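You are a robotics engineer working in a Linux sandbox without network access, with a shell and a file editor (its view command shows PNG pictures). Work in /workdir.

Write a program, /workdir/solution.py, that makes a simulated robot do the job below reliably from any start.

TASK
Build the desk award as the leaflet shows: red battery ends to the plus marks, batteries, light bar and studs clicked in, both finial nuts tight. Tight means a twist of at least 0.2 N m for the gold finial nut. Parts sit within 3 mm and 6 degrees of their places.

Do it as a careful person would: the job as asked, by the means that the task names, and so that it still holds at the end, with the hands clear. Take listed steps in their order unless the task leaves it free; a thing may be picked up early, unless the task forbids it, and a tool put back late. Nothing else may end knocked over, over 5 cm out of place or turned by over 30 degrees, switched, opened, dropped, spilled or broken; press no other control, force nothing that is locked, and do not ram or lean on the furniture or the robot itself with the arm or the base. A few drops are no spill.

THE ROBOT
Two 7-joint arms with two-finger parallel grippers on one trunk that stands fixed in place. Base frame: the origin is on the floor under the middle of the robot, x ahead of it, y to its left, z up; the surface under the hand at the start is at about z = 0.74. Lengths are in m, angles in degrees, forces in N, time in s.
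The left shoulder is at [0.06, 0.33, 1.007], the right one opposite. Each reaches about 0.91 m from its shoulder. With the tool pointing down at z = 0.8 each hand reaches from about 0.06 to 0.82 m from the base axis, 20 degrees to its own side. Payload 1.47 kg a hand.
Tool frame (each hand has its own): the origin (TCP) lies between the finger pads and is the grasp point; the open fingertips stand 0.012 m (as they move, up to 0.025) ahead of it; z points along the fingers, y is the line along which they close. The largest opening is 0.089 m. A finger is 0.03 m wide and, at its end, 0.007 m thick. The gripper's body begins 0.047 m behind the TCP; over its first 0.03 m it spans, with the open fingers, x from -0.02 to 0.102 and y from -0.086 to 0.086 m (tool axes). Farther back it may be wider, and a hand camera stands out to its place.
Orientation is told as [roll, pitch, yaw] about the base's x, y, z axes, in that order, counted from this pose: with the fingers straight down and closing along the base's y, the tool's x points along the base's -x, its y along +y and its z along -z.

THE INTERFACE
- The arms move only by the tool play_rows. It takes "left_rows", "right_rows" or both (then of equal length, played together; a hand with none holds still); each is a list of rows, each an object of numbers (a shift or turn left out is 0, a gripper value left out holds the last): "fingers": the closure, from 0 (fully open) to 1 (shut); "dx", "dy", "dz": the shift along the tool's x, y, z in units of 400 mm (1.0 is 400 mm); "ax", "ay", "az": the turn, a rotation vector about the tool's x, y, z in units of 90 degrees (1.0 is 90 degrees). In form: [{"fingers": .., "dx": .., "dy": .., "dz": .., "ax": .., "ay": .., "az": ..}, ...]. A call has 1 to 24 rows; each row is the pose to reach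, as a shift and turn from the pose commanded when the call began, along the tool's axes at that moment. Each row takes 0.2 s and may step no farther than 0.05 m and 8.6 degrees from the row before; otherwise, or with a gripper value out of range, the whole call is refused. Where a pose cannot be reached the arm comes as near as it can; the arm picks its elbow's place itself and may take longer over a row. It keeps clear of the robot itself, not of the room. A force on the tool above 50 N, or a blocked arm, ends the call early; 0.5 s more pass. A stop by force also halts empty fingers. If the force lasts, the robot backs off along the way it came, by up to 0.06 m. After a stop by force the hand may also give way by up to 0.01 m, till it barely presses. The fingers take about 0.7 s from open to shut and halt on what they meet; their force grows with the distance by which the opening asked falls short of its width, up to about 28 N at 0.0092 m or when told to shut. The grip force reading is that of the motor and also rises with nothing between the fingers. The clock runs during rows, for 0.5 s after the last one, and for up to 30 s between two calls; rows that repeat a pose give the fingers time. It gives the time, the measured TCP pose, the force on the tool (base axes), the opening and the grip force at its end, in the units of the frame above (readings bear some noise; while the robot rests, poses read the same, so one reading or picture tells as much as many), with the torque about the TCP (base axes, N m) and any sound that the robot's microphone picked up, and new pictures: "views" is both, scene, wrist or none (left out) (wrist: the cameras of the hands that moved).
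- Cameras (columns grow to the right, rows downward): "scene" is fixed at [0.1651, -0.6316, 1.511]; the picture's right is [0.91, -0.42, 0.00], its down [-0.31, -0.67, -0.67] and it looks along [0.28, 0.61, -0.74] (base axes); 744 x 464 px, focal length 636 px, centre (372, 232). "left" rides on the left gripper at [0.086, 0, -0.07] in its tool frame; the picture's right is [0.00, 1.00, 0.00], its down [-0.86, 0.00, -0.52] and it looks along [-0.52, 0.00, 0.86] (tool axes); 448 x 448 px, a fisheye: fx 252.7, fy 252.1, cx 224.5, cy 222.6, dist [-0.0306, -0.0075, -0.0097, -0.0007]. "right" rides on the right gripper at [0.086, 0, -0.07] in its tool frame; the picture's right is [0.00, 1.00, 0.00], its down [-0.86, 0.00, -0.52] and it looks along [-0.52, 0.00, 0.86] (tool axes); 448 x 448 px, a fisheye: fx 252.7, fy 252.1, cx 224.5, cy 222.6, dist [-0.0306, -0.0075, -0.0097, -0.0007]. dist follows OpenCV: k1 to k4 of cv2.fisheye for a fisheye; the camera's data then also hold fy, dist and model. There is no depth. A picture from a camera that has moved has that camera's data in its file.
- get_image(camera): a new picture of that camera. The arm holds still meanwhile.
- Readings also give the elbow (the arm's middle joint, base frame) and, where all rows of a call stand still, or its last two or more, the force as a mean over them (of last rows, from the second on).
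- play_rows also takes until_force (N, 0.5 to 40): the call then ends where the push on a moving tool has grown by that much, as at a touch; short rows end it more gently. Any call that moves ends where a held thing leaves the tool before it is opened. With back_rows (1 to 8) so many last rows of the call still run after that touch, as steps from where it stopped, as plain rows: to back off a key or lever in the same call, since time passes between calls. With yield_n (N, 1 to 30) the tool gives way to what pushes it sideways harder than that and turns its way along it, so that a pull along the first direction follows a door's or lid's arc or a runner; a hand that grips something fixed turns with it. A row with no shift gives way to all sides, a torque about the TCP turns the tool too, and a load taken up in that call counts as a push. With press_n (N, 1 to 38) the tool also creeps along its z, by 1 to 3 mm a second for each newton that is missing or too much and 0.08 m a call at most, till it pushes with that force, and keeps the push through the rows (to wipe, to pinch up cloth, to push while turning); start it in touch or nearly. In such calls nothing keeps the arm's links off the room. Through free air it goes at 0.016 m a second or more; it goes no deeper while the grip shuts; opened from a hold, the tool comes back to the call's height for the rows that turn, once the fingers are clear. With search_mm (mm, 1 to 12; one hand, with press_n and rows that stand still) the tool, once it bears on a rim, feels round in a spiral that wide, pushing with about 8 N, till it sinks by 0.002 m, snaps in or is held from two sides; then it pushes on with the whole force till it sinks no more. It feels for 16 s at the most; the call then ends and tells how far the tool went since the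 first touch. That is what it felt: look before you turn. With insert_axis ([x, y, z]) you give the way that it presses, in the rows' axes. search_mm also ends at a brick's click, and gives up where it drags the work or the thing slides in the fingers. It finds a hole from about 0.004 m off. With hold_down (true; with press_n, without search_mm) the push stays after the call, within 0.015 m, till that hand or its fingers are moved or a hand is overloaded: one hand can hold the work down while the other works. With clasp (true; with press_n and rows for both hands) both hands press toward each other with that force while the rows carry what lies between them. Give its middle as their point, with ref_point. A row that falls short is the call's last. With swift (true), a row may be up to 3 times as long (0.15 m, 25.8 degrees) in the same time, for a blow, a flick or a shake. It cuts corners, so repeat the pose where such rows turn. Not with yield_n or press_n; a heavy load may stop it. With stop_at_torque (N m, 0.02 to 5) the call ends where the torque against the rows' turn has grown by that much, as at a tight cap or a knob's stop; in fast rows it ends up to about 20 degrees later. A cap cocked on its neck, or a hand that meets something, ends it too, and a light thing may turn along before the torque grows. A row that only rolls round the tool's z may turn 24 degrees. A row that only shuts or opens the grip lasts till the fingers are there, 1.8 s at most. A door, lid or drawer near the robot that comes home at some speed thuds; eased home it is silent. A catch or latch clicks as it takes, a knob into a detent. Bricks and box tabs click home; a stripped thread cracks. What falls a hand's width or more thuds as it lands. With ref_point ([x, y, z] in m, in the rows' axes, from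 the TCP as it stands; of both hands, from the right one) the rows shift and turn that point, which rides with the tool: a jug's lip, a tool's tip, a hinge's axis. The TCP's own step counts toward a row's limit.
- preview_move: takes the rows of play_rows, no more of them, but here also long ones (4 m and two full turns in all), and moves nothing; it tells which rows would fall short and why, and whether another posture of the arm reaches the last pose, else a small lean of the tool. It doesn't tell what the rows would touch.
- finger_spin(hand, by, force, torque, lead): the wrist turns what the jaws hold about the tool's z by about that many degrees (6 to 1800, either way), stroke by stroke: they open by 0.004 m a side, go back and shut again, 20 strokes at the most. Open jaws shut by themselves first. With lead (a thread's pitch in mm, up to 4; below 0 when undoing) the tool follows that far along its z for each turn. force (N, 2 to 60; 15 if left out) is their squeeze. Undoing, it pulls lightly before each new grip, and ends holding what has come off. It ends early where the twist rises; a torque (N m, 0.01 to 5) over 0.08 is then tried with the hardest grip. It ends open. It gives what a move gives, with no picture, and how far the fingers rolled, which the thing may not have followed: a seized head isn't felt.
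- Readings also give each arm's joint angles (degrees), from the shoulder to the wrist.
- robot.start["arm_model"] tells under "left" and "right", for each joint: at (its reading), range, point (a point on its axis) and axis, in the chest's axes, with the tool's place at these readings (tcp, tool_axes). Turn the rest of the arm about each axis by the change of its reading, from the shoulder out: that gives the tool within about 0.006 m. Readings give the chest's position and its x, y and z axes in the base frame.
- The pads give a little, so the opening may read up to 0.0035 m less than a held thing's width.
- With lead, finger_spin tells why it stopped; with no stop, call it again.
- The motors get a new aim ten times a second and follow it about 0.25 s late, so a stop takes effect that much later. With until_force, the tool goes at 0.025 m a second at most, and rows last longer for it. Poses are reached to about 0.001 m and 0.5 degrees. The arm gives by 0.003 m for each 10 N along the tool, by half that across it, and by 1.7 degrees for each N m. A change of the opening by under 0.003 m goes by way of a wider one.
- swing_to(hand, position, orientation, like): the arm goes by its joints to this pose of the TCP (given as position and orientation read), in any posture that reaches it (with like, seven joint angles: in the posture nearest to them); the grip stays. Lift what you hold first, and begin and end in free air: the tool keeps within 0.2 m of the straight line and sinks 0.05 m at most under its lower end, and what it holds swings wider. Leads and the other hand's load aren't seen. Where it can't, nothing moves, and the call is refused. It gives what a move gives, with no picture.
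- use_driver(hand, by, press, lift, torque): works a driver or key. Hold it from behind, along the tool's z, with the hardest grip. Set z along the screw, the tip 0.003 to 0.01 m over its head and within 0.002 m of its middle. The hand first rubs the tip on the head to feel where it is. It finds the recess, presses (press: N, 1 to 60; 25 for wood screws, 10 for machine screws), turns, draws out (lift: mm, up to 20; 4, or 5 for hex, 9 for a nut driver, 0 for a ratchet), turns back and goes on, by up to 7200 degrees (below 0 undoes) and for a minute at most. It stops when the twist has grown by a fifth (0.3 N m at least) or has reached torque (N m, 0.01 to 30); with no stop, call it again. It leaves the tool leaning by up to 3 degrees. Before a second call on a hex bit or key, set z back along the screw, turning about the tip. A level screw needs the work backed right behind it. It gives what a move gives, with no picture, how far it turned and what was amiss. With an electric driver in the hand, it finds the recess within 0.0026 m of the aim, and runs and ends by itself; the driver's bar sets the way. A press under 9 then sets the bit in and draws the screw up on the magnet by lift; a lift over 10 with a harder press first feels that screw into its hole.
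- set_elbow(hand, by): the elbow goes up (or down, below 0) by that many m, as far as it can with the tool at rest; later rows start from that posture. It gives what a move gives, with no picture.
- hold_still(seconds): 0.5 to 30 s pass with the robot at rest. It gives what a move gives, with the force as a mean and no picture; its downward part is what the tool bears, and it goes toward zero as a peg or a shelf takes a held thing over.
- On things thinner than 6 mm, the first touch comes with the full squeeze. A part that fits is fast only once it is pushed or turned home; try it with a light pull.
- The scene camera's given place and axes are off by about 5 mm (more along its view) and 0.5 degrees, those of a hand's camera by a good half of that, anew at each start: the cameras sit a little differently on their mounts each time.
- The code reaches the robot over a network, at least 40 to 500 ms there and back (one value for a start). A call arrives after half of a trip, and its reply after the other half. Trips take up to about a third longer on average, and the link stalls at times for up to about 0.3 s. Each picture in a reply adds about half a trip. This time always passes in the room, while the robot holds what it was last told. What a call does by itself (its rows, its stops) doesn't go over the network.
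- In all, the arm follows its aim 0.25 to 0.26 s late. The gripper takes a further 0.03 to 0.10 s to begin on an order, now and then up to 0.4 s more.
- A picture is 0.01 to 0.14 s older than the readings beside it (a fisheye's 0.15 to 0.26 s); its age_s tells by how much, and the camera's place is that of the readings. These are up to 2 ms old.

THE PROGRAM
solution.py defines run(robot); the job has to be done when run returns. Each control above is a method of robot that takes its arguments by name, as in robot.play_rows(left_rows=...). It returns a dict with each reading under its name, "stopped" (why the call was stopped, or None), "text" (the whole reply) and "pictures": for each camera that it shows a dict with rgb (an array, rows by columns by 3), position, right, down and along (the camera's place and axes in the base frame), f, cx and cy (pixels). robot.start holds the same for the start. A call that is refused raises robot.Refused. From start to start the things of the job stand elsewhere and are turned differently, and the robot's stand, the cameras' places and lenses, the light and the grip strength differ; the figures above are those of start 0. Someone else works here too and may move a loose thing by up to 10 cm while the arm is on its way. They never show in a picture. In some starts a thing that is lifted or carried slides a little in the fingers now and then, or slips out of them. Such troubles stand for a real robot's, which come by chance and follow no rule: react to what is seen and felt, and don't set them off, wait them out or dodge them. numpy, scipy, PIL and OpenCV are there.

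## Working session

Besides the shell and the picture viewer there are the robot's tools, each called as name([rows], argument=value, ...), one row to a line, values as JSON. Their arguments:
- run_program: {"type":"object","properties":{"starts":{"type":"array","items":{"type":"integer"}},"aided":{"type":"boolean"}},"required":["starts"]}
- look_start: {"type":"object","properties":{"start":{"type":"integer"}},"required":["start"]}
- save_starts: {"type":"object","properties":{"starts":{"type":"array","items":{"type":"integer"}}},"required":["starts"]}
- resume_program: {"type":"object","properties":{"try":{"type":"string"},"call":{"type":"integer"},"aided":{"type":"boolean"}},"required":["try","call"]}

Start 0 reads:
t: 0.0
left_position: [0.4593, 0.4012, 1.0638]
left_orientation: [0.0, 0.0, 0.0]
left_wrist_force: [-0.2, 0.4, -0.6]
left_wrist_torque: [0.0, -0.01, 0.01]
left_grip_width: 0.0887
left_finger_force: 0.0
left_joint angles: [-23.0, -14.6, 11.3, 115.9, 2.9, 78.4, 167.3]
left_elbow: [0.0386, 0.3107, 1.3015]
right_position: [0.3906, -0.0284, 1.0563]
right_orientation: [0.0, 0.0, 0.0]
right_wrist_force: [0.0, -0.4, -1.1]
right_wrist_torque: [-0.01, 0.01, -0.02]
right_grip_width: 0.0889
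right_finger_force: 0.0
right_joint angles: [36.9, -6.3, 5.2, 109.1, 0.6, 77.1, -138.1]
right_elbow: [0.0723, -0.3139, 1.3039]
chest position: [0.0002, -0.0, 1.007]
chest axes: [[1.0, 0.0004, 0.0], [-0.0004, 1.0, 0.0], [0.0, 0.0, 1.0]]
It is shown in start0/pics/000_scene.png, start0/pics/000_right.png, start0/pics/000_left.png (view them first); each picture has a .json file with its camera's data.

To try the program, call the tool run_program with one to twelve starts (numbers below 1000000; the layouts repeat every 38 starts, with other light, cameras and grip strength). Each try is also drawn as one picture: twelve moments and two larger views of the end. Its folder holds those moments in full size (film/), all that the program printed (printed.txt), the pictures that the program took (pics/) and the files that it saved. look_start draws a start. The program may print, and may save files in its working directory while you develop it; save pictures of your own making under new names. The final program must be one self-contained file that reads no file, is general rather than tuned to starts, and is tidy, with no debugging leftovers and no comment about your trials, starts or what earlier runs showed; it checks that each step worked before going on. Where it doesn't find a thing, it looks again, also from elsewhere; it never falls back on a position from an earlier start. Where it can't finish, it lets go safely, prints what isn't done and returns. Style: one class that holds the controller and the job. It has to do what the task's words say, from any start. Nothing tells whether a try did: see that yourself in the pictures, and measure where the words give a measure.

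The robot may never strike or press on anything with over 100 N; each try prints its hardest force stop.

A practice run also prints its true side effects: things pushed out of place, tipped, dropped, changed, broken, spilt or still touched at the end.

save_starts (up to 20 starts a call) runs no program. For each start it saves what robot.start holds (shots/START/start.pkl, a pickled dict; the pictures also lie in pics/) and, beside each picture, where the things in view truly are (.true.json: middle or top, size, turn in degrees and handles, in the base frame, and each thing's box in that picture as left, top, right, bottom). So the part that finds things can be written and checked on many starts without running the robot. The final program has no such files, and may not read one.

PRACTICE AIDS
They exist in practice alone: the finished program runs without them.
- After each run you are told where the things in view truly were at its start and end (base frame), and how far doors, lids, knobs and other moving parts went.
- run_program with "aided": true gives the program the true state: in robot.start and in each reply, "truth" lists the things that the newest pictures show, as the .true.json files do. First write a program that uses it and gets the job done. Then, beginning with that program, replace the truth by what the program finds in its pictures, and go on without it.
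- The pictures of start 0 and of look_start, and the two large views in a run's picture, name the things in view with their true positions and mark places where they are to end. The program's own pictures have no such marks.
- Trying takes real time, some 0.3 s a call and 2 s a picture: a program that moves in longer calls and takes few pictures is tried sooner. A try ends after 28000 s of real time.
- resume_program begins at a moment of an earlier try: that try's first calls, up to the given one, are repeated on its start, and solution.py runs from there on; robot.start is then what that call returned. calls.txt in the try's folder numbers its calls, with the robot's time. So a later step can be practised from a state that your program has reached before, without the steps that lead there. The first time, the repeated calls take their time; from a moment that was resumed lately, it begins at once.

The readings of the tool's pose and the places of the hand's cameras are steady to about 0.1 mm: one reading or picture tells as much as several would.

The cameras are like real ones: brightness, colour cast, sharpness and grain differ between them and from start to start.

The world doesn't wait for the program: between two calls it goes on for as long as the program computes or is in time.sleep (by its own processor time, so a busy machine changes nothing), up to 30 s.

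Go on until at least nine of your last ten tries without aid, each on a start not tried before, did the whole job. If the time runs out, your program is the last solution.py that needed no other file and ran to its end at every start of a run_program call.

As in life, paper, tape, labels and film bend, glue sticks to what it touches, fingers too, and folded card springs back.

```bash
cd /workdir; ls -laR . | head -50; nproc; free -g; python3 -c "import numpy, scipy, cv2, PIL; print(numpy.__version__, scipy.__version__, cv2.__version__, PIL.__version__)"; python3 --version; cat start0/pics/*.json
```

```text
.:
total 16
drwxr-xr-x  4 agent agent 4096 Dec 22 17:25 .
drwxr-xr-x 22 root  root  4096 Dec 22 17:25 ..
drwxr-xr-x  2 agent agent 4096 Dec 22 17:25 pics
drwxr-xr-x  3 agent agent 4096 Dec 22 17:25 start0

./pics:
total 8
drwxr-xr-x 2 agent agent 4096 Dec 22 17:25 .
drwxr-xr-x 4 agent agent 4096 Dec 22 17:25 ..

./start0:
total 12
drwxr-xr-x 3 agent agent 4096 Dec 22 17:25 .
drwxr-xr-x 4 agent agent 4096 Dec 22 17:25 ..
drwxr-xr-x 2 agent agent 4096 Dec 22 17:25 pics

./start0/pics:
total 1060
drwxr-xr-x 2 agent agent   4096 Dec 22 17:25 .
drwxr-xr-x 3 agent agent   4096 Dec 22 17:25 ..
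-rw-r--r-- 1 agent agent    275 Jan  1  1970 000_left.json
-rw-r--r-- 1 agent agent 285778 Jan  1  1970 000_left.png
-rw-r--r-- 1 agent agent    272 Jan  1  1970 000_right.json
-rw-r--r-- 1 agent agent 281318 Jan  1  1970 000_right.png
-rw-r--r-- 1 agent agent    198 Jan  1  1970 000_scene.json
-rw-r--r-- 1 agent agent 491523 Jan  1  1970 000_scene.png
2
               total        used        free      shared  buff/cache   available
Mem:               3           0           3           0           0           3
Swap:              0           0           0
2.3.5 1.16.1 4.12.0 12.3.0
Python 3.13.15
{"position": [0.3739, 0.4017, 1.1346], "right": [-0.0014, 1.0, -0.0003], "down": [0.8556, 0.0013, 0.5176], "along": [0.5176, 0.0004, -0.8556], "f": 252.7, "cx": 224.5, "cy": 222.6, "fy": 252.1, "dist": [-0.0306, -0.0075, -0.0097, -0.0007], "model": "fisheye", "age_s": 0.213}{"position": [0.3037, -0.0278, 1.1259], "right": [-0.0016, 1.0, 0.0], "down": [0.8557, 0.0014, 0.5175], "along": [0.5175, 0.0008, -0.8557], "f": 252.7, "cx": 224.5, "cy": 222.6, "fy": 252.1, "dist": [-0.0306, -0.0075, -0.0097, -0.0007], "model": "fisheye", "age_s": 0.188}{"position": [0.1651, -0.6316, 1.511], "right": [0.9081, -0.4188, 0.0], "down": [-0.3101, -0.6724, -0.6721], "along": [0.2815, 0.6103, -0.7405], "f": 635.6, "cx": 372.0, "cy": 232.0, "age_s": 0.066}
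```

View /workdir/start0/pics/000_scene.png

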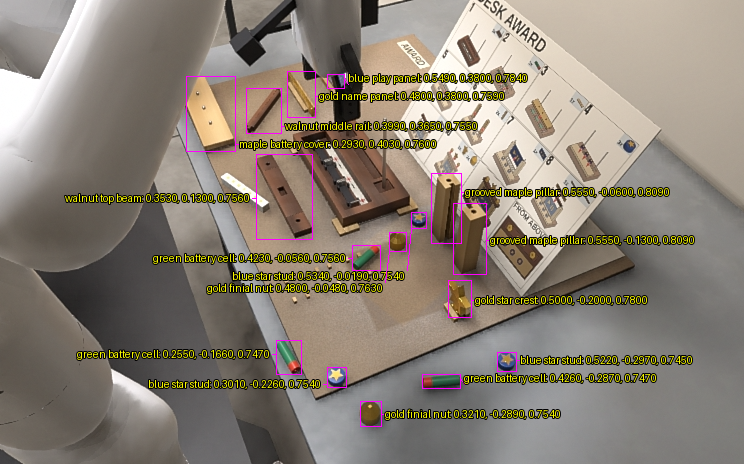

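View /workdir/start0/pics/000_right.png

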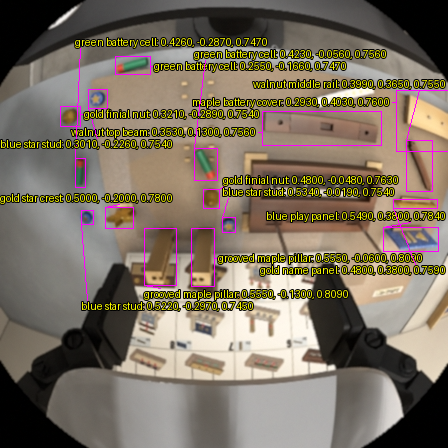

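View /workdir/start0/pics/000_left.png

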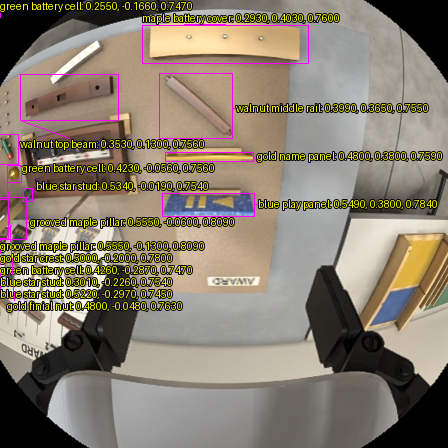

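save_starts(starts=[0,1,2,3,4,5,6,7,8,9,10,11,12,13,14,15,16,17,18,19])

```text
shots/0: start.pkl, pics/000_scene.true.json, pics/000_right.true.json, pics/000_left.true.json
shots/1: start.pkl, pics/000_scene.true.json, pics/000_right.true.json, pics/000_left.true.json
shots/2: start.pkl, pics/000_scene.true.json, pics/000_right.true.json, pics/000_left.true.json
shots/3: start.pkl, pics/000_scene.true.json, pics/000_right.true.json, pics/000_left.true.json
shots/4: start.pkl, pics/000_scene.true.json, pics/000_right.true.json, pics/000_left.true.json
shots/5: start.pkl, pics/000_scene.true.json, pics/000_right.true.json, pics/000_left.true.json
shots/6: start.pkl, pics/000_scene.true.json, pics/000_right.true.json, pics/000_left.true.json
shots/7: start.pkl, pics/000_scene.true.json, pics/000_right.true.json, pics/000_left.true.json
shots/8: start.pkl, pics/000_scene.true.json, pics/000_right.true.json, pics/000_left.true.json
shots/9: start.pkl, pics/000_scene.true.json, pics/000_right.true.json, pics/000_left.true.json
shots/10: start.pkl, pics/000_scene.true.json, pics/000_right.true.json, pics/000_left.true.json
shots/11: start.pkl, pics/000_scene.true.json, pics/000_right.true.json, pics/000_left.true.json
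shots/12: start.pkl, pics/000_scene.true.json, pics/000_right.true.json, pics/000_left.true.json
shots/13: start.pkl, pics/000_scene.true.json, pics/000_right.true.json, pics/000_left.true.json
shots/14: start.pkl, pics/000_scene.true.json, pics/000_right.true.json, pics/000_left.true.json
shots/15: start.pkl, pics/000_scene.true.json, pics/000_right.true.json, pics/000_left.true.json
shots/16: start.pkl, pics/000_scene.true.json, pics/000_right.true.json, pics/000_left.true.json
shots/17: start.pkl, pics/000_scene.true.json, pics/000_right.true.json, pics/000_left.true.json
shots/18: start.pkl, pics/000_scene.true.json, pics/000_right.true.json, pics/000_left.true.json
shots/19: start.pkl, pics/000_scene.true.json, pics/000_right.true.json, pics/000_left.true.json
```

look_start(start=1)

```text
t: 0.0
left_position: [0.4563, 0.0768, 1.0487]
left_orientation: [0.0, 0.0, 0.0]
left_wrist_force: [0.4, 1.6, 0.7]
left_wrist_torque: [-0.01, 0.05, 0.02]
left_grip_width: 0.0885
left_finger_force: 0.1
left_joint angles: [29.0, -1.8, 3.5, 105.5, 0.1, 76.3, -147.5]
left_elbow: [0.0937, 0.3051, 1.2967]
right_position: [0.3748, -0.2713, 1.0843]
right_orientation: [0.0, 0.0, 0.0]
right_wrist_force: [0.7, 0.3, -0.3]
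right_wrist_torque: [0.01, -0.01, -0.04]
right_grip_width: 0.0888
right_finger_force: 0.0
right_joint angles: [72.8, -45.8, -39.8, 124.1, -27.4, 93.8, -139.3]
right_elbow: [0.0403, -0.5148, 1.2418]
chest position: [-0.0002, 0.0001, 1.0067]
chest axes: [[1.0, 0.0004, 0.0], [-0.0004, 1.0, 0.0], [0.0, 0.0, 1.0]]
pictures: runs/002_start1/pics/000_scene.png, runs/002_start1/pics/000_right.png, runs/002_start1/pics/000_left.png
```

```bash
cd /workdir; ls -la shots/0 shots/0/pics; python3 -c "
import json,pickle
for c in ['scene','right','left']:
    d=json.load(open(f'shots/0/pics/000_{c}.true.json'))
    print(c)
    if isinstance(d,dict):
        for k,v in d.items(): 
            if isinstance(v,list):
                for t in v: print('  ',k,t)
            else: print(k,v)
    else:
        for t in d: print('  ',t)
s=pickle.load(open('shots/0/start.pkl','rb'))
for k,v in s.items():
    if k!='pictures': print(k,':',v)
print({k:(v if k!='rgb' else v.shape) for k,v in s['pictures']['left'].items()})
"
```

```text
shots/0:
total 2208
drwxr-xr-x  3 agent agent    4096 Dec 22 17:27 .
drwxr-xr-x 22 agent agent    4096 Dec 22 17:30 ..
drwxr-xr-x  2 agent agent    4096 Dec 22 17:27 pics
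-rw-r--r--  1 agent agent 2244757 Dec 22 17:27 start.pkl

shots/0/pics:
total 1008
drwxr-xr-x 2 agent agent   4096 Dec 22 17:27 .
drwxr-xr-x 3 agent agent   4096 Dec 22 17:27 ..
-rw-r--r-- 1 agent agent    275 Jan  1  1970 000_left.json
-rw-r--r-- 1 agent agent 266693 Jan  1  1970 000_left.png
-rw-r--r-- 1 agent agent   2822 Jan  1  1970 000_left.true.json
-rw-r--r-- 1 agent agent    272 Jan  1  1970 000_right.json
-rw-r--r-- 1 agent agent 253610 Jan  1  1970 000_right.png
-rw-r--r-- 1 agent agent   2857 Jan  1  1970 000_right.true.json
-rw-r--r-- 1 agent agent    198 Jan  1  1970 000_scene.json
-rw-r--r-- 1 agent agent 473690 Jan  1  1970 000_scene.png
-rw-r--r-- 1 agent agent   2863 Jan  1  1970 000_scene.true.json
scene
time_s 0.0
   things {'name': 'maple battery cover', 'centre': [0.293, 0.403, 0.76], 'size': [0.216, 0.056, 0.023], 'yaw': 89.0, 'tilt': 0, 'foot_top_z': [0.749, 0.772], 'box': [186, 76, 235, 151]}
   things {'name': 'grooved maple pillar', 'centre': [0.555, -0.06, 0.809], 'size': [0.026, 0.026, 0.12], 'yaw': -90.0, 'tilt': 0, 'foot_top_z': [0.749, 0.869], 'box': [431, 173, 461, 243]}
   things {'name': 'grooved maple pillar', 'centre': [0.555, -0.13, 0.809], 'size': [0.026, 0.026, 0.12], 'yaw': 90.0, 'tilt': 0, 'foot_top_z': [0.749, 0.869], 'box': [453, 203, 486, 274]}
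   things {'name': 'blue play panel', 'centre': [0.549, 0.38, 0.784], 'size': [0.135, 0.008, 0.07], 'yaw': -90.0, 'tilt': 0, 'foot_top_z': [0.749, 0.819], 'box': [327, 74, 344, 88]}
   things {'name': 'walnut middle rail', 'centre': [0.399, 0.365, 0.755], 'size': [0.135, 0.016, 0.013], 'yaw': -134.0, 'tilt': 0, 'foot_top_z': [0.749, 0.762], 'box': [246, 88, 281, 133]}
   things {'name': 'gold name panel', 'centre': [0.48, 0.38, 0.759], 'size': [0.135, 0.006, 0.021], 'yaw': -90.0, 'tilt': 0, 'foot_top_z': [0.749, 0.77], 'box': [287, 71, 315, 117]}
   things {'name': 'walnut top beam', 'centre': [0.353, 0.13, 0.756], 'size': [0.196, 0.03, 0.014], 'yaw': -90.0, 'tilt': 0, 'foot_top_z': [0.749, 0.763], 'box': [256, 154, 312, 239]}
   things {'name': 'gold star crest', 'centre': [0.5, -0.2, 0.78], 'size': [0.051, 0.01, 0.063], 'yaw': -90.0, 'tilt': 0, 'foot_top_z': [0.749, 0.812], 'box': [448, 280, 471, 317]}
   things {'name': 'green battery cell', 'centre': [0.255, -0.166, 0.747], 'size': [0.05, 0.014, 0.014], 'yaw': -84.0, 'tilt': 0, 'foot_top_z': [0.74, 0.754], 'box': [276, 340, 301, 374]}
   things {'name': 'green battery cell', 'centre': [0.423, -0.056, 0.756], 'size': [0.05, 0.014, 0.014], 'yaw': 24.0, 'tilt': 0, 'foot_top_z': [0.749, 0.763], 'box': [352, 245, 380, 270]}
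   things {'name': 'green battery cell', 'centre': [0.426, -0.287, 0.747], 'size': [0.05, 0.014, 0.014], 'yaw': 161.0, 'tilt': 43, 'foot_top_z': [0.737, 0.757], 'box': [422, 374, 460, 388]}
   things {'name': 'blue star stud', 'centre': [0.301, -0.226, 0.754], 'size': [0.024, 0.024, 0.011], 'yaw': -127.0, 'tilt': 0, 'foot_top_z': [0.749, 0.76], 'box': [327, 367, 346, 387]}
   things {'name': 'blue star stud', 'centre': [0.534, -0.019, 0.754], 'size': [0.024, 0.024, 0.011], 'yaw': -111.0, 'tilt': 0, 'foot_top_z': [0.749, 0.76], 'box': [411, 212, 426, 228]}
   things {'name': 'blue star stud', 'centre': [0.522, -0.297, 0.745], 'size': [0.024, 0.024, 0.011], 'yaw': 18.0, 'tilt': 0, 'foot_top_z': [0.74, 0.751], 'box': [497, 352, 516, 371]}
   things {'name': 'gold finial nut', 'centre': [0.321, -0.289, 0.754], 'size': [0.027, 0.027, 0.028], 'yaw': -167.0, 'tilt': 0, 'foot_top_z': [0.74, 0.768], 'box': [360, 401, 381, 426]}
   things {'name': 'gold finial nut', 'centre': [0.48, -0.048, 0.763], 'size': [0.027, 0.027, 0.028], 'yaw': -118.0, 'tilt': 0, 'foot_top_z': [0.749, 0.777], 'box': [389, 232, 406, 251]}
right
time_s 0.0
   things {'name': 'maple battery cover', 'centre': [0.293, 0.403, 0.76], 'size': [0.216, 0.056, 0.023], 'yaw': 89.0, 'tilt': 0, 'foot_top_z': [0.749, 0.772], 'box': [396, 90, 471, 151]}
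   things {'name': 'grooved maple pillar', 'centre': [0.555, -0.06, 0.809], 'size': [0.026, 0.026, 0.12], 'yaw': -90.0, 'tilt': 0, 'foot_top_z': [0.749, 0.869], 'box': [191, 228, 214, 286]}
   things {'name': 'grooved maple pillar', 'centre': [0.555, -0.13, 0.809], 'size': [0.026, 0.026, 0.12], 'yaw': 90.0, 'tilt': 0, 'foot_top_z': [0.749, 0.869], 'box': [144, 228, 176, 285]}
   things {'name': 'blue play panel', 'centre': [0.549, 0.38, 0.784], 'size': [0.135, 0.008, 0.07], 'yaw': -90.0, 'tilt': 0, 'foot_top_z': [0.749, 0.819], 'box': [383, 227, 438, 251]}
   things {'name': 'walnut middle rail', 'centre': [0.399, 0.365, 0.755], 'size': [0.135, 0.016, 0.013], 'yaw': -134.0, 'tilt': 0, 'foot_top_z': [0.749, 0.762], 'box': [406, 140, 432, 191]}
   things {'name': 'gold name panel', 'centre': [0.48, 0.38, 0.759], 'size': [0.135, 0.006, 0.021], 'yaw': -90.0, 'tilt': 0, 'foot_top_z': [0.749, 0.77], 'box': [393, 199, 437, 208]}
   things {'name': 'walnut top beam', 'centre': [0.353, 0.13, 0.756], 'size': [0.196, 0.03, 0.014], 'yaw': -90.0, 'tilt': 0, 'foot_top_z': [0.749, 0.763], 'box': [262, 111, 381, 145]}
   things {'name': 'gold star crest', 'centre': [0.5, -0.2, 0.78], 'size': [0.051, 0.01, 0.063], 'yaw': -90.0, 'tilt': 0, 'foot_top_z': [0.749, 0.812], 'box': [105, 207, 133, 228]}
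   things {'name': 'green battery cell', 'centre': [0.255, -0.166, 0.747], 'size': [0.05, 0.014, 0.014], 'yaw': -84.0, 'tilt': 0, 'foot_top_z': [0.74, 0.754], 'box': [115, 56, 150, 74]}
   things {'name': 'green battery cell', 'centre': [0.423, -0.056, 0.756], 'size': [0.05, 0.014, 0.014], 'yaw': 24.0, 'tilt': 0, 'foot_top_z': [0.749, 0.763], 'box': [194, 148, 217, 180]}
   things {'name': 'green battery cell', 'centre': [0.426, -0.287, 0.747], 'size': [0.05, 0.014, 0.014], 'yaw': 161.0, 'tilt': 43, 'foot_top_z': [0.737, 0.757], 'box': [75, 158, 85, 187]}
   things {'name': 'blue star stud', 'centre': [0.301, -0.226, 0.754], 'size': [0.024, 0.024, 0.011], 'yaw': -127.0, 'tilt': 0, 'foot_top_z': [0.749, 0.76], 'box': [88, 89, 107, 108]}
   things {'name': 'blue star stud', 'centre': [0.534, -0.019, 0.754], 'size': [0.024, 0.024, 0.011], 'yaw': -111.0, 'tilt': 0, 'foot_top_z': [0.749, 0.76], 'box': [222, 217, 235, 232]}
   things {'name': 'blue star stud', 'centre': [0.522, -0.297, 0.745], 'size': [0.024, 0.024, 0.011], 'yaw': 18.0, 'tilt': 0, 'foot_top_z': [0.74, 0.751], 'box': [81, 210, 93, 224]}
   things {'name': 'gold finial nut', 'centre': [0.321, -0.289, 0.754], 'size': [0.027, 0.027, 0.028], 'yaw': -167.0, 'tilt': 0, 'foot_top_z': [0.74, 0.768], 'box': [60, 106, 80, 126]}
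   things {'name': 'gold finial nut', 'centre': [0.48, -0.048, 0.763], 'size': [0.027, 0.027, 0.028], 'yaw': -118.0, 'tilt': 0, 'foot_top_z': [0.749, 0.777], 'box': [203, 189, 219, 208]}
left
time_s 0.0
   things {'name': 'maple battery cover', 'centre': [0.293, 0.403, 0.76], 'size': [0.216, 0.056, 0.023], 'yaw': 89.0, 'tilt': 0, 'foot_top_z': [0.749, 0.772], 'box': [142, 25, 308, 63]}
   things {'name': 'grooved maple pillar', 'centre': [0.555, -0.06, 0.809], 'size': [0.026, 0.026, 0.12], 'yaw': -90.0, 'tilt': 0, 'foot_top_z': [0.749, 0.869], 'box': [-13, 197, 26, 239]}
   things {'name': 'grooved maple pillar', 'centre': [0.555, -0.13, 0.809], 'size': [0.026, 0.026, 0.12], 'yaw': 90.0, 'tilt': 0, 'foot_top_z': [0.749, 0.869], 'box': [-25, 199, 8, 238]}
   things {'name': 'blue play panel', 'centre': [0.549, 0.38, 0.784], 'size': [0.135, 0.008, 0.07], 'yaw': -90.0, 'tilt': 0, 'foot_top_z': [0.749, 0.819], 'box': [162, 193, 254, 216]}
   things {'name': 'walnut middle rail', 'centre': [0.399, 0.365, 0.755], 'size': [0.135, 0.016, 0.013], 'yaw': -134.0, 'tilt': 0, 'foot_top_z': [0.749, 0.762], 'box': [159, 73, 232, 138]}
   things {'name': 'gold name panel', 'centre': [0.48, 0.38, 0.759], 'size': [0.135, 0.006, 0.021], 'yaw': -90.0, 'tilt': 0, 'foot_top_z': [0.749, 0.77], 'box': [165, 152, 253, 161]}
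   things {'name': 'walnut top beam', 'centre': [0.353, 0.13, 0.756], 'size': [0.196, 0.03, 0.014], 'yaw': -90.0, 'tilt': 0, 'foot_top_z': [0.749, 0.763], 'box': [20, 74, 118, 120]}
   things {'name': 'gold star crest', 'centre': [0.5, -0.2, 0.78], 'size': [0.051, 0.01, 0.063], 'yaw': -90.0, 'tilt': 0, 'foot_top_z': [0.749, 0.812], 'box': [-27, 184, -11, 199]}
   things {'name': 'green battery cell', 'centre': [0.255, -0.166, 0.747], 'size': [0.05, 0.014, 0.014], 'yaw': -84.0, 'tilt': 0, 'foot_top_z': [0.74, 0.754], 'box': [-18, 85, -7, 100]}
   things {'name': 'green battery cell', 'centre': [0.423, -0.056, 0.756], 'size': [0.05, 0.014, 0.014], 'yaw': 24.0, 'tilt': 0, 'foot_top_z': [0.749, 0.763], 'box': [-3, 134, 18, 164]}
   things {'name': 'green battery cell', 'centre': [0.426, -0.287, 0.747], 'size': [0.05, 0.014, 0.014], 'yaw': 161.0, 'tilt': 43, 'foot_top_z': [0.737, 0.757], 'box': [-34, 153, -24, 176]}
   things {'name': 'blue star stud', 'centre': [0.301, -0.226, 0.754], 'size': [0.024, 0.024, 0.011], 'yaw': -127.0, 'tilt': 0, 'foot_top_z': [0.749, 0.76], 'box': [-26, 114, -22, 123]}
   things {'name': 'blue star stud', 'centre': [0.534, -0.019, 0.754], 'size': [0.024, 0.024, 0.011], 'yaw': -111.0, 'tilt': 0, 'foot_top_z': [0.749, 0.76], 'box': [23, 188, 32, 201]}
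   things {'name': 'blue star stud', 'centre': [0.522, -0.297, 0.745], 'size': [0.024, 0.024, 0.011], 'yaw': 18.0, 'tilt': 0, 'foot_top_z': [0.74, 0.751], 'box': [-27, 190, -20, 201]}
   things {'name': 'gold finial nut', 'centre': [0.321, -0.289, 0.754], 'size': [0.027, 0.027, 0.028], 'yaw': -167.0, 'tilt': 0, 'foot_top_z': [0.74, 0.768]}
   things {'name': 'gold finial nut', 'centre': [0.48, -0.048, 0.763], 'size': [0.027, 0.027, 0.028], 'yaw': -118.0, 'tilt': 0, 'foot_top_z': [0.749, 0.777], 'box': [7, 165, 21, 182]}
stopped : None
text : t: 0.0
left_position: [0.4593, 0.4012, 1.0638]
left_orientation: [0.0, 0.0, 0.0]
left_wrist_force: [-0.2, 0.4, -0.6]
left_wrist_torque: [0.0, -0.01, 0.01]
left_grip_width: 0.0887
left_finger_force: 0.0
left_joint angles: [-23.0, -14.6, 11.3, 115.9, 2.9, 78.4, 167.3]
left_elbow: [0.0386, 0.3107, 1.3015]
right_position: [0.3906, -0.0284, 1.0563]
right_orientation: [0.0, 0.0, 0.0]
right_wrist_force: [0.0, -0.4, -1.1]
right_wrist_torque: [-0.01, 0.01, -0.02]
right_grip_width: 0.0889
right_finger_force: 0.0
right_joint angles: [36.9, -6.3, 5.2, 109.1, 0.6, 77.1, -138.1]
right_elbow: [0.0723, -0.3139, 1.3039]
chest position: [0.0002, -0.0, 1.007]
chest axes: [[1.0, 0.0004, 0.0], [-0.0004, 1.0, 0.0], [0.0, 0.0, 1.0]]
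t : 0.0
left_position : [0.4593, 0.4012, 1.0638]
left_orientation : [0.0, 0.0, 0.0]
left_wrist_force : [-0.2, 0.4, -0.6]
left_wrist_torque : [0.0, -0.01, 0.01]
left_grip_width : 0.0887
left_finger_force : 0.0
left_joint angles : [-23.0, -14.6, 11.3, 115.9, 2.9, 78.4, 167.3]
left_elbow : [0.0386, 0.3107, 1.3015]
right_position : [0.3906, -0.0284, 1.0563]
right_orientation : [0.0, 0.0, 0.0]
right_wrist_force : [0.0, -0.4, -1.1]
right_wrist_torque : [-0.01, 0.01, -0.02]
right_grip_width : 0.0889
right_finger_force : 0.0
right_joint angles : [36.9, -6.3, 5.2, 109.1, 0.6, 77.1, -138.1]
right_elbow : [0.0723, -0.3139, 1.3039]
chest position : [0.0002, -0.0, 1.007]
chest axes : [[1.0, 0.0004, 0.0], [-0.0004, 1.0, 0.0], [0.0, 0.0, 1.0]]
arm_model : {'left': {'at': [-23.04, -14.57, 11.29, 115.88, 2.88, 78.43, 167.32], 'range': [[-175.0, 175.0], [-116.0, 118.0], [-175.0, 175.0], [-3.0, 181.0], [-175.0, 175.0], [-95.0, 178.0], [-175.0, 175.0]], 'point': [[0.06, 0.33, 0.0], [0.06, 0.33, 0.0], [-0.0078, 0.3012, 0.2836], [0.0421, 0.3112, 0.2965], [0.3854, 0.3845, 0.3036], [0.3854, 0.3845, 0.3036], [0.4596, 0.4012, 0.2066]], 'axis': [[0.0, 0.0, -1.0], [-0.3914, 0.9202, 0.0], [0.2314, 0.0984, -0.9679], [-0.2095, 0.9766, 0.0492], [-0.9558, -0.2151, 0.2006], [-0.2196, 0.9756, -0.0001], [0.0, 0.0001, 1.0]], 'slides': [False, False, False, False, False, False, False], 'tcp': [0.4596, 0.4012, 0.0568], 'tool_axes': [[-1.0, -0.0002, 0.0], [-0.0002, 1.0, -0.0001], [0.0, -0.0001, -1.0]]}, 'right': {'at': [36.88, -6.28, 5.17, 109.14, 0.58, 77.1, -138.13], 'range': [[-175.0, 175.0], [-116.0, 118.0], [-175.0, 175.0], [-3.0, 181.0], [-175.0, 175.0], [-95.0, 178.0], [-175.0, 175.0]], 'point': [[0.06, -0.33, 0.0], [0.06, -0.33, 0.0], [0.0344, -0.3492, 0.2912], [0.0731, -0.3143, 0.297], [0.334, -0.0792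, 0.2961], [0.334, -0.0792, 0.2961], [0.3906, -0.0284, 0.1991]], 'axis': [[0.0, 0.0, 1.0], [-0.6001, 0.7999, 0.0], [-0.0875, -0.0656, 0.994], [-0.6694, 0.7429, -0.0099], [0.7257, 0.6509, -0.2231], [-0.6677, 0.7444, 0.0], [0.0001, 0.0001, -1.0]], 'slides': [False, False, False, False, False, False, False], 'tcp': [0.3906, -0.0284, 0.0493], 'tool_axes': [[-1.0, -0.0003, -0.0001], [-0.0003, 1.0, 0.0001], [0.0001, 0.0001, -1.0]]}}
{'position': array([0.3739, 0.4017, 1.1346]), 'right': array([-1.4e-03,  1.0e+00, -3.0e-04]), 'down': array([0.8556, 0.0013, 0.5176]), 'along': array([ 5.176e-01,  4.000e-04, -8.556e-01]), 'f': 252.7, 'cx': 224.5, 'cy': 222.6, 'fy': 252.1, 'dist': array([-0.0306, -0.0075, -0.0097, -0.0007]), 'model': 'fisheye', 'age_s': 0.213, 'rgb': (448, 448, 3)}
```

save_starts(starts=[20,21,22,23,24,25,26,27,28,29,30,31,32,33,34,35,36,37])

```text
shots/20: start.pkl, pics/000_scene.true.json, pics/000_right.true.json, pics/000_left.true.json
shots/21: start.pkl, pics/000_scene.true.json, pics/000_right.true.json, pics/000_left.true.json
shots/22: start.pkl, pics/000_scene.true.json, pics/000_right.true.json, pics/000_left.true.json
shots/23: start.pkl, pics/000_scene.true.json, pics/000_right.true.json, pics/000_left.true.json
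shots/24: start.pkl, pics/000_scene.true.json, pics/000_right.true.json, pics/000_left.true.json
shots/25: start.pkl, pics/000_scene.true.json, pics/000_right.true.json, pics/000_left.true.json
shots/26: start.pkl, pics/000_scene.true.json, pics/000_right.true.json, pics/000_left.true.json
shots/27: start.pkl, pics/000_scene.true.json, pics/000_right.true.json, pics/000_left.true.json
shots/28: start.pkl, pics/000_scene.true.json, pics/000_right.true.json, pics/000_left.true.json
shots/29: start.pkl, pics/000_scene.true.json, pics/000_right.true.json, pics/000_left.true.json
shots/30: start.pkl, pics/000_scene.true.json, pics/000_right.true.json, pics/000_left.true.json
shots/31: start.pkl, pics/000_scene.true.json, pics/000_right.true.json, pics/000_left.true.json
shots/32: start.pkl, pics/000_scene.true.json, pics/000_right.true.json, pics/000_left.true.json
shots/33: start.pkl, pics/000_scene.true.json, pics/000_right.true.json, pics/000_left.true.json
shots/34: start.pkl, pics/000_scene.true.json, pics/000_right.true.json, pics/000_left.true.json
shots/35: start.pkl, pics/000_scene.true.json, pics/000_right.true.json, pics/000_left.true.json
shots/36: start.pkl, pics/000_scene.true.json, pics/000_right.true.json, pics/000_left.true.json
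shots/37: start.pkl, pics/000_scene.true.json, pics/000_right.true.json, pics/000_left.true.json
```

```bash
cd /workdir; mkdir -p tmp; python3 -c "
import cv2, numpy as np
im=cv2.imread('shots/0/pics/000_scene.png')
cv2.imwrite('tmp/a.png',cv2.resize(im[0:440,160:680],None,fx=3,fy=3,interpolation=cv2.INTER_CUBIC))
ims=[cv2.imread(f'shots/{i}/pics/000_scene.png') for i in range(1,7)]
cv2.imwrite('tmp/b.png',np.vstack([np.hstack(ims[i:i+2]) for i in (0,2,4)]))
"
```

```text
(no output)
```

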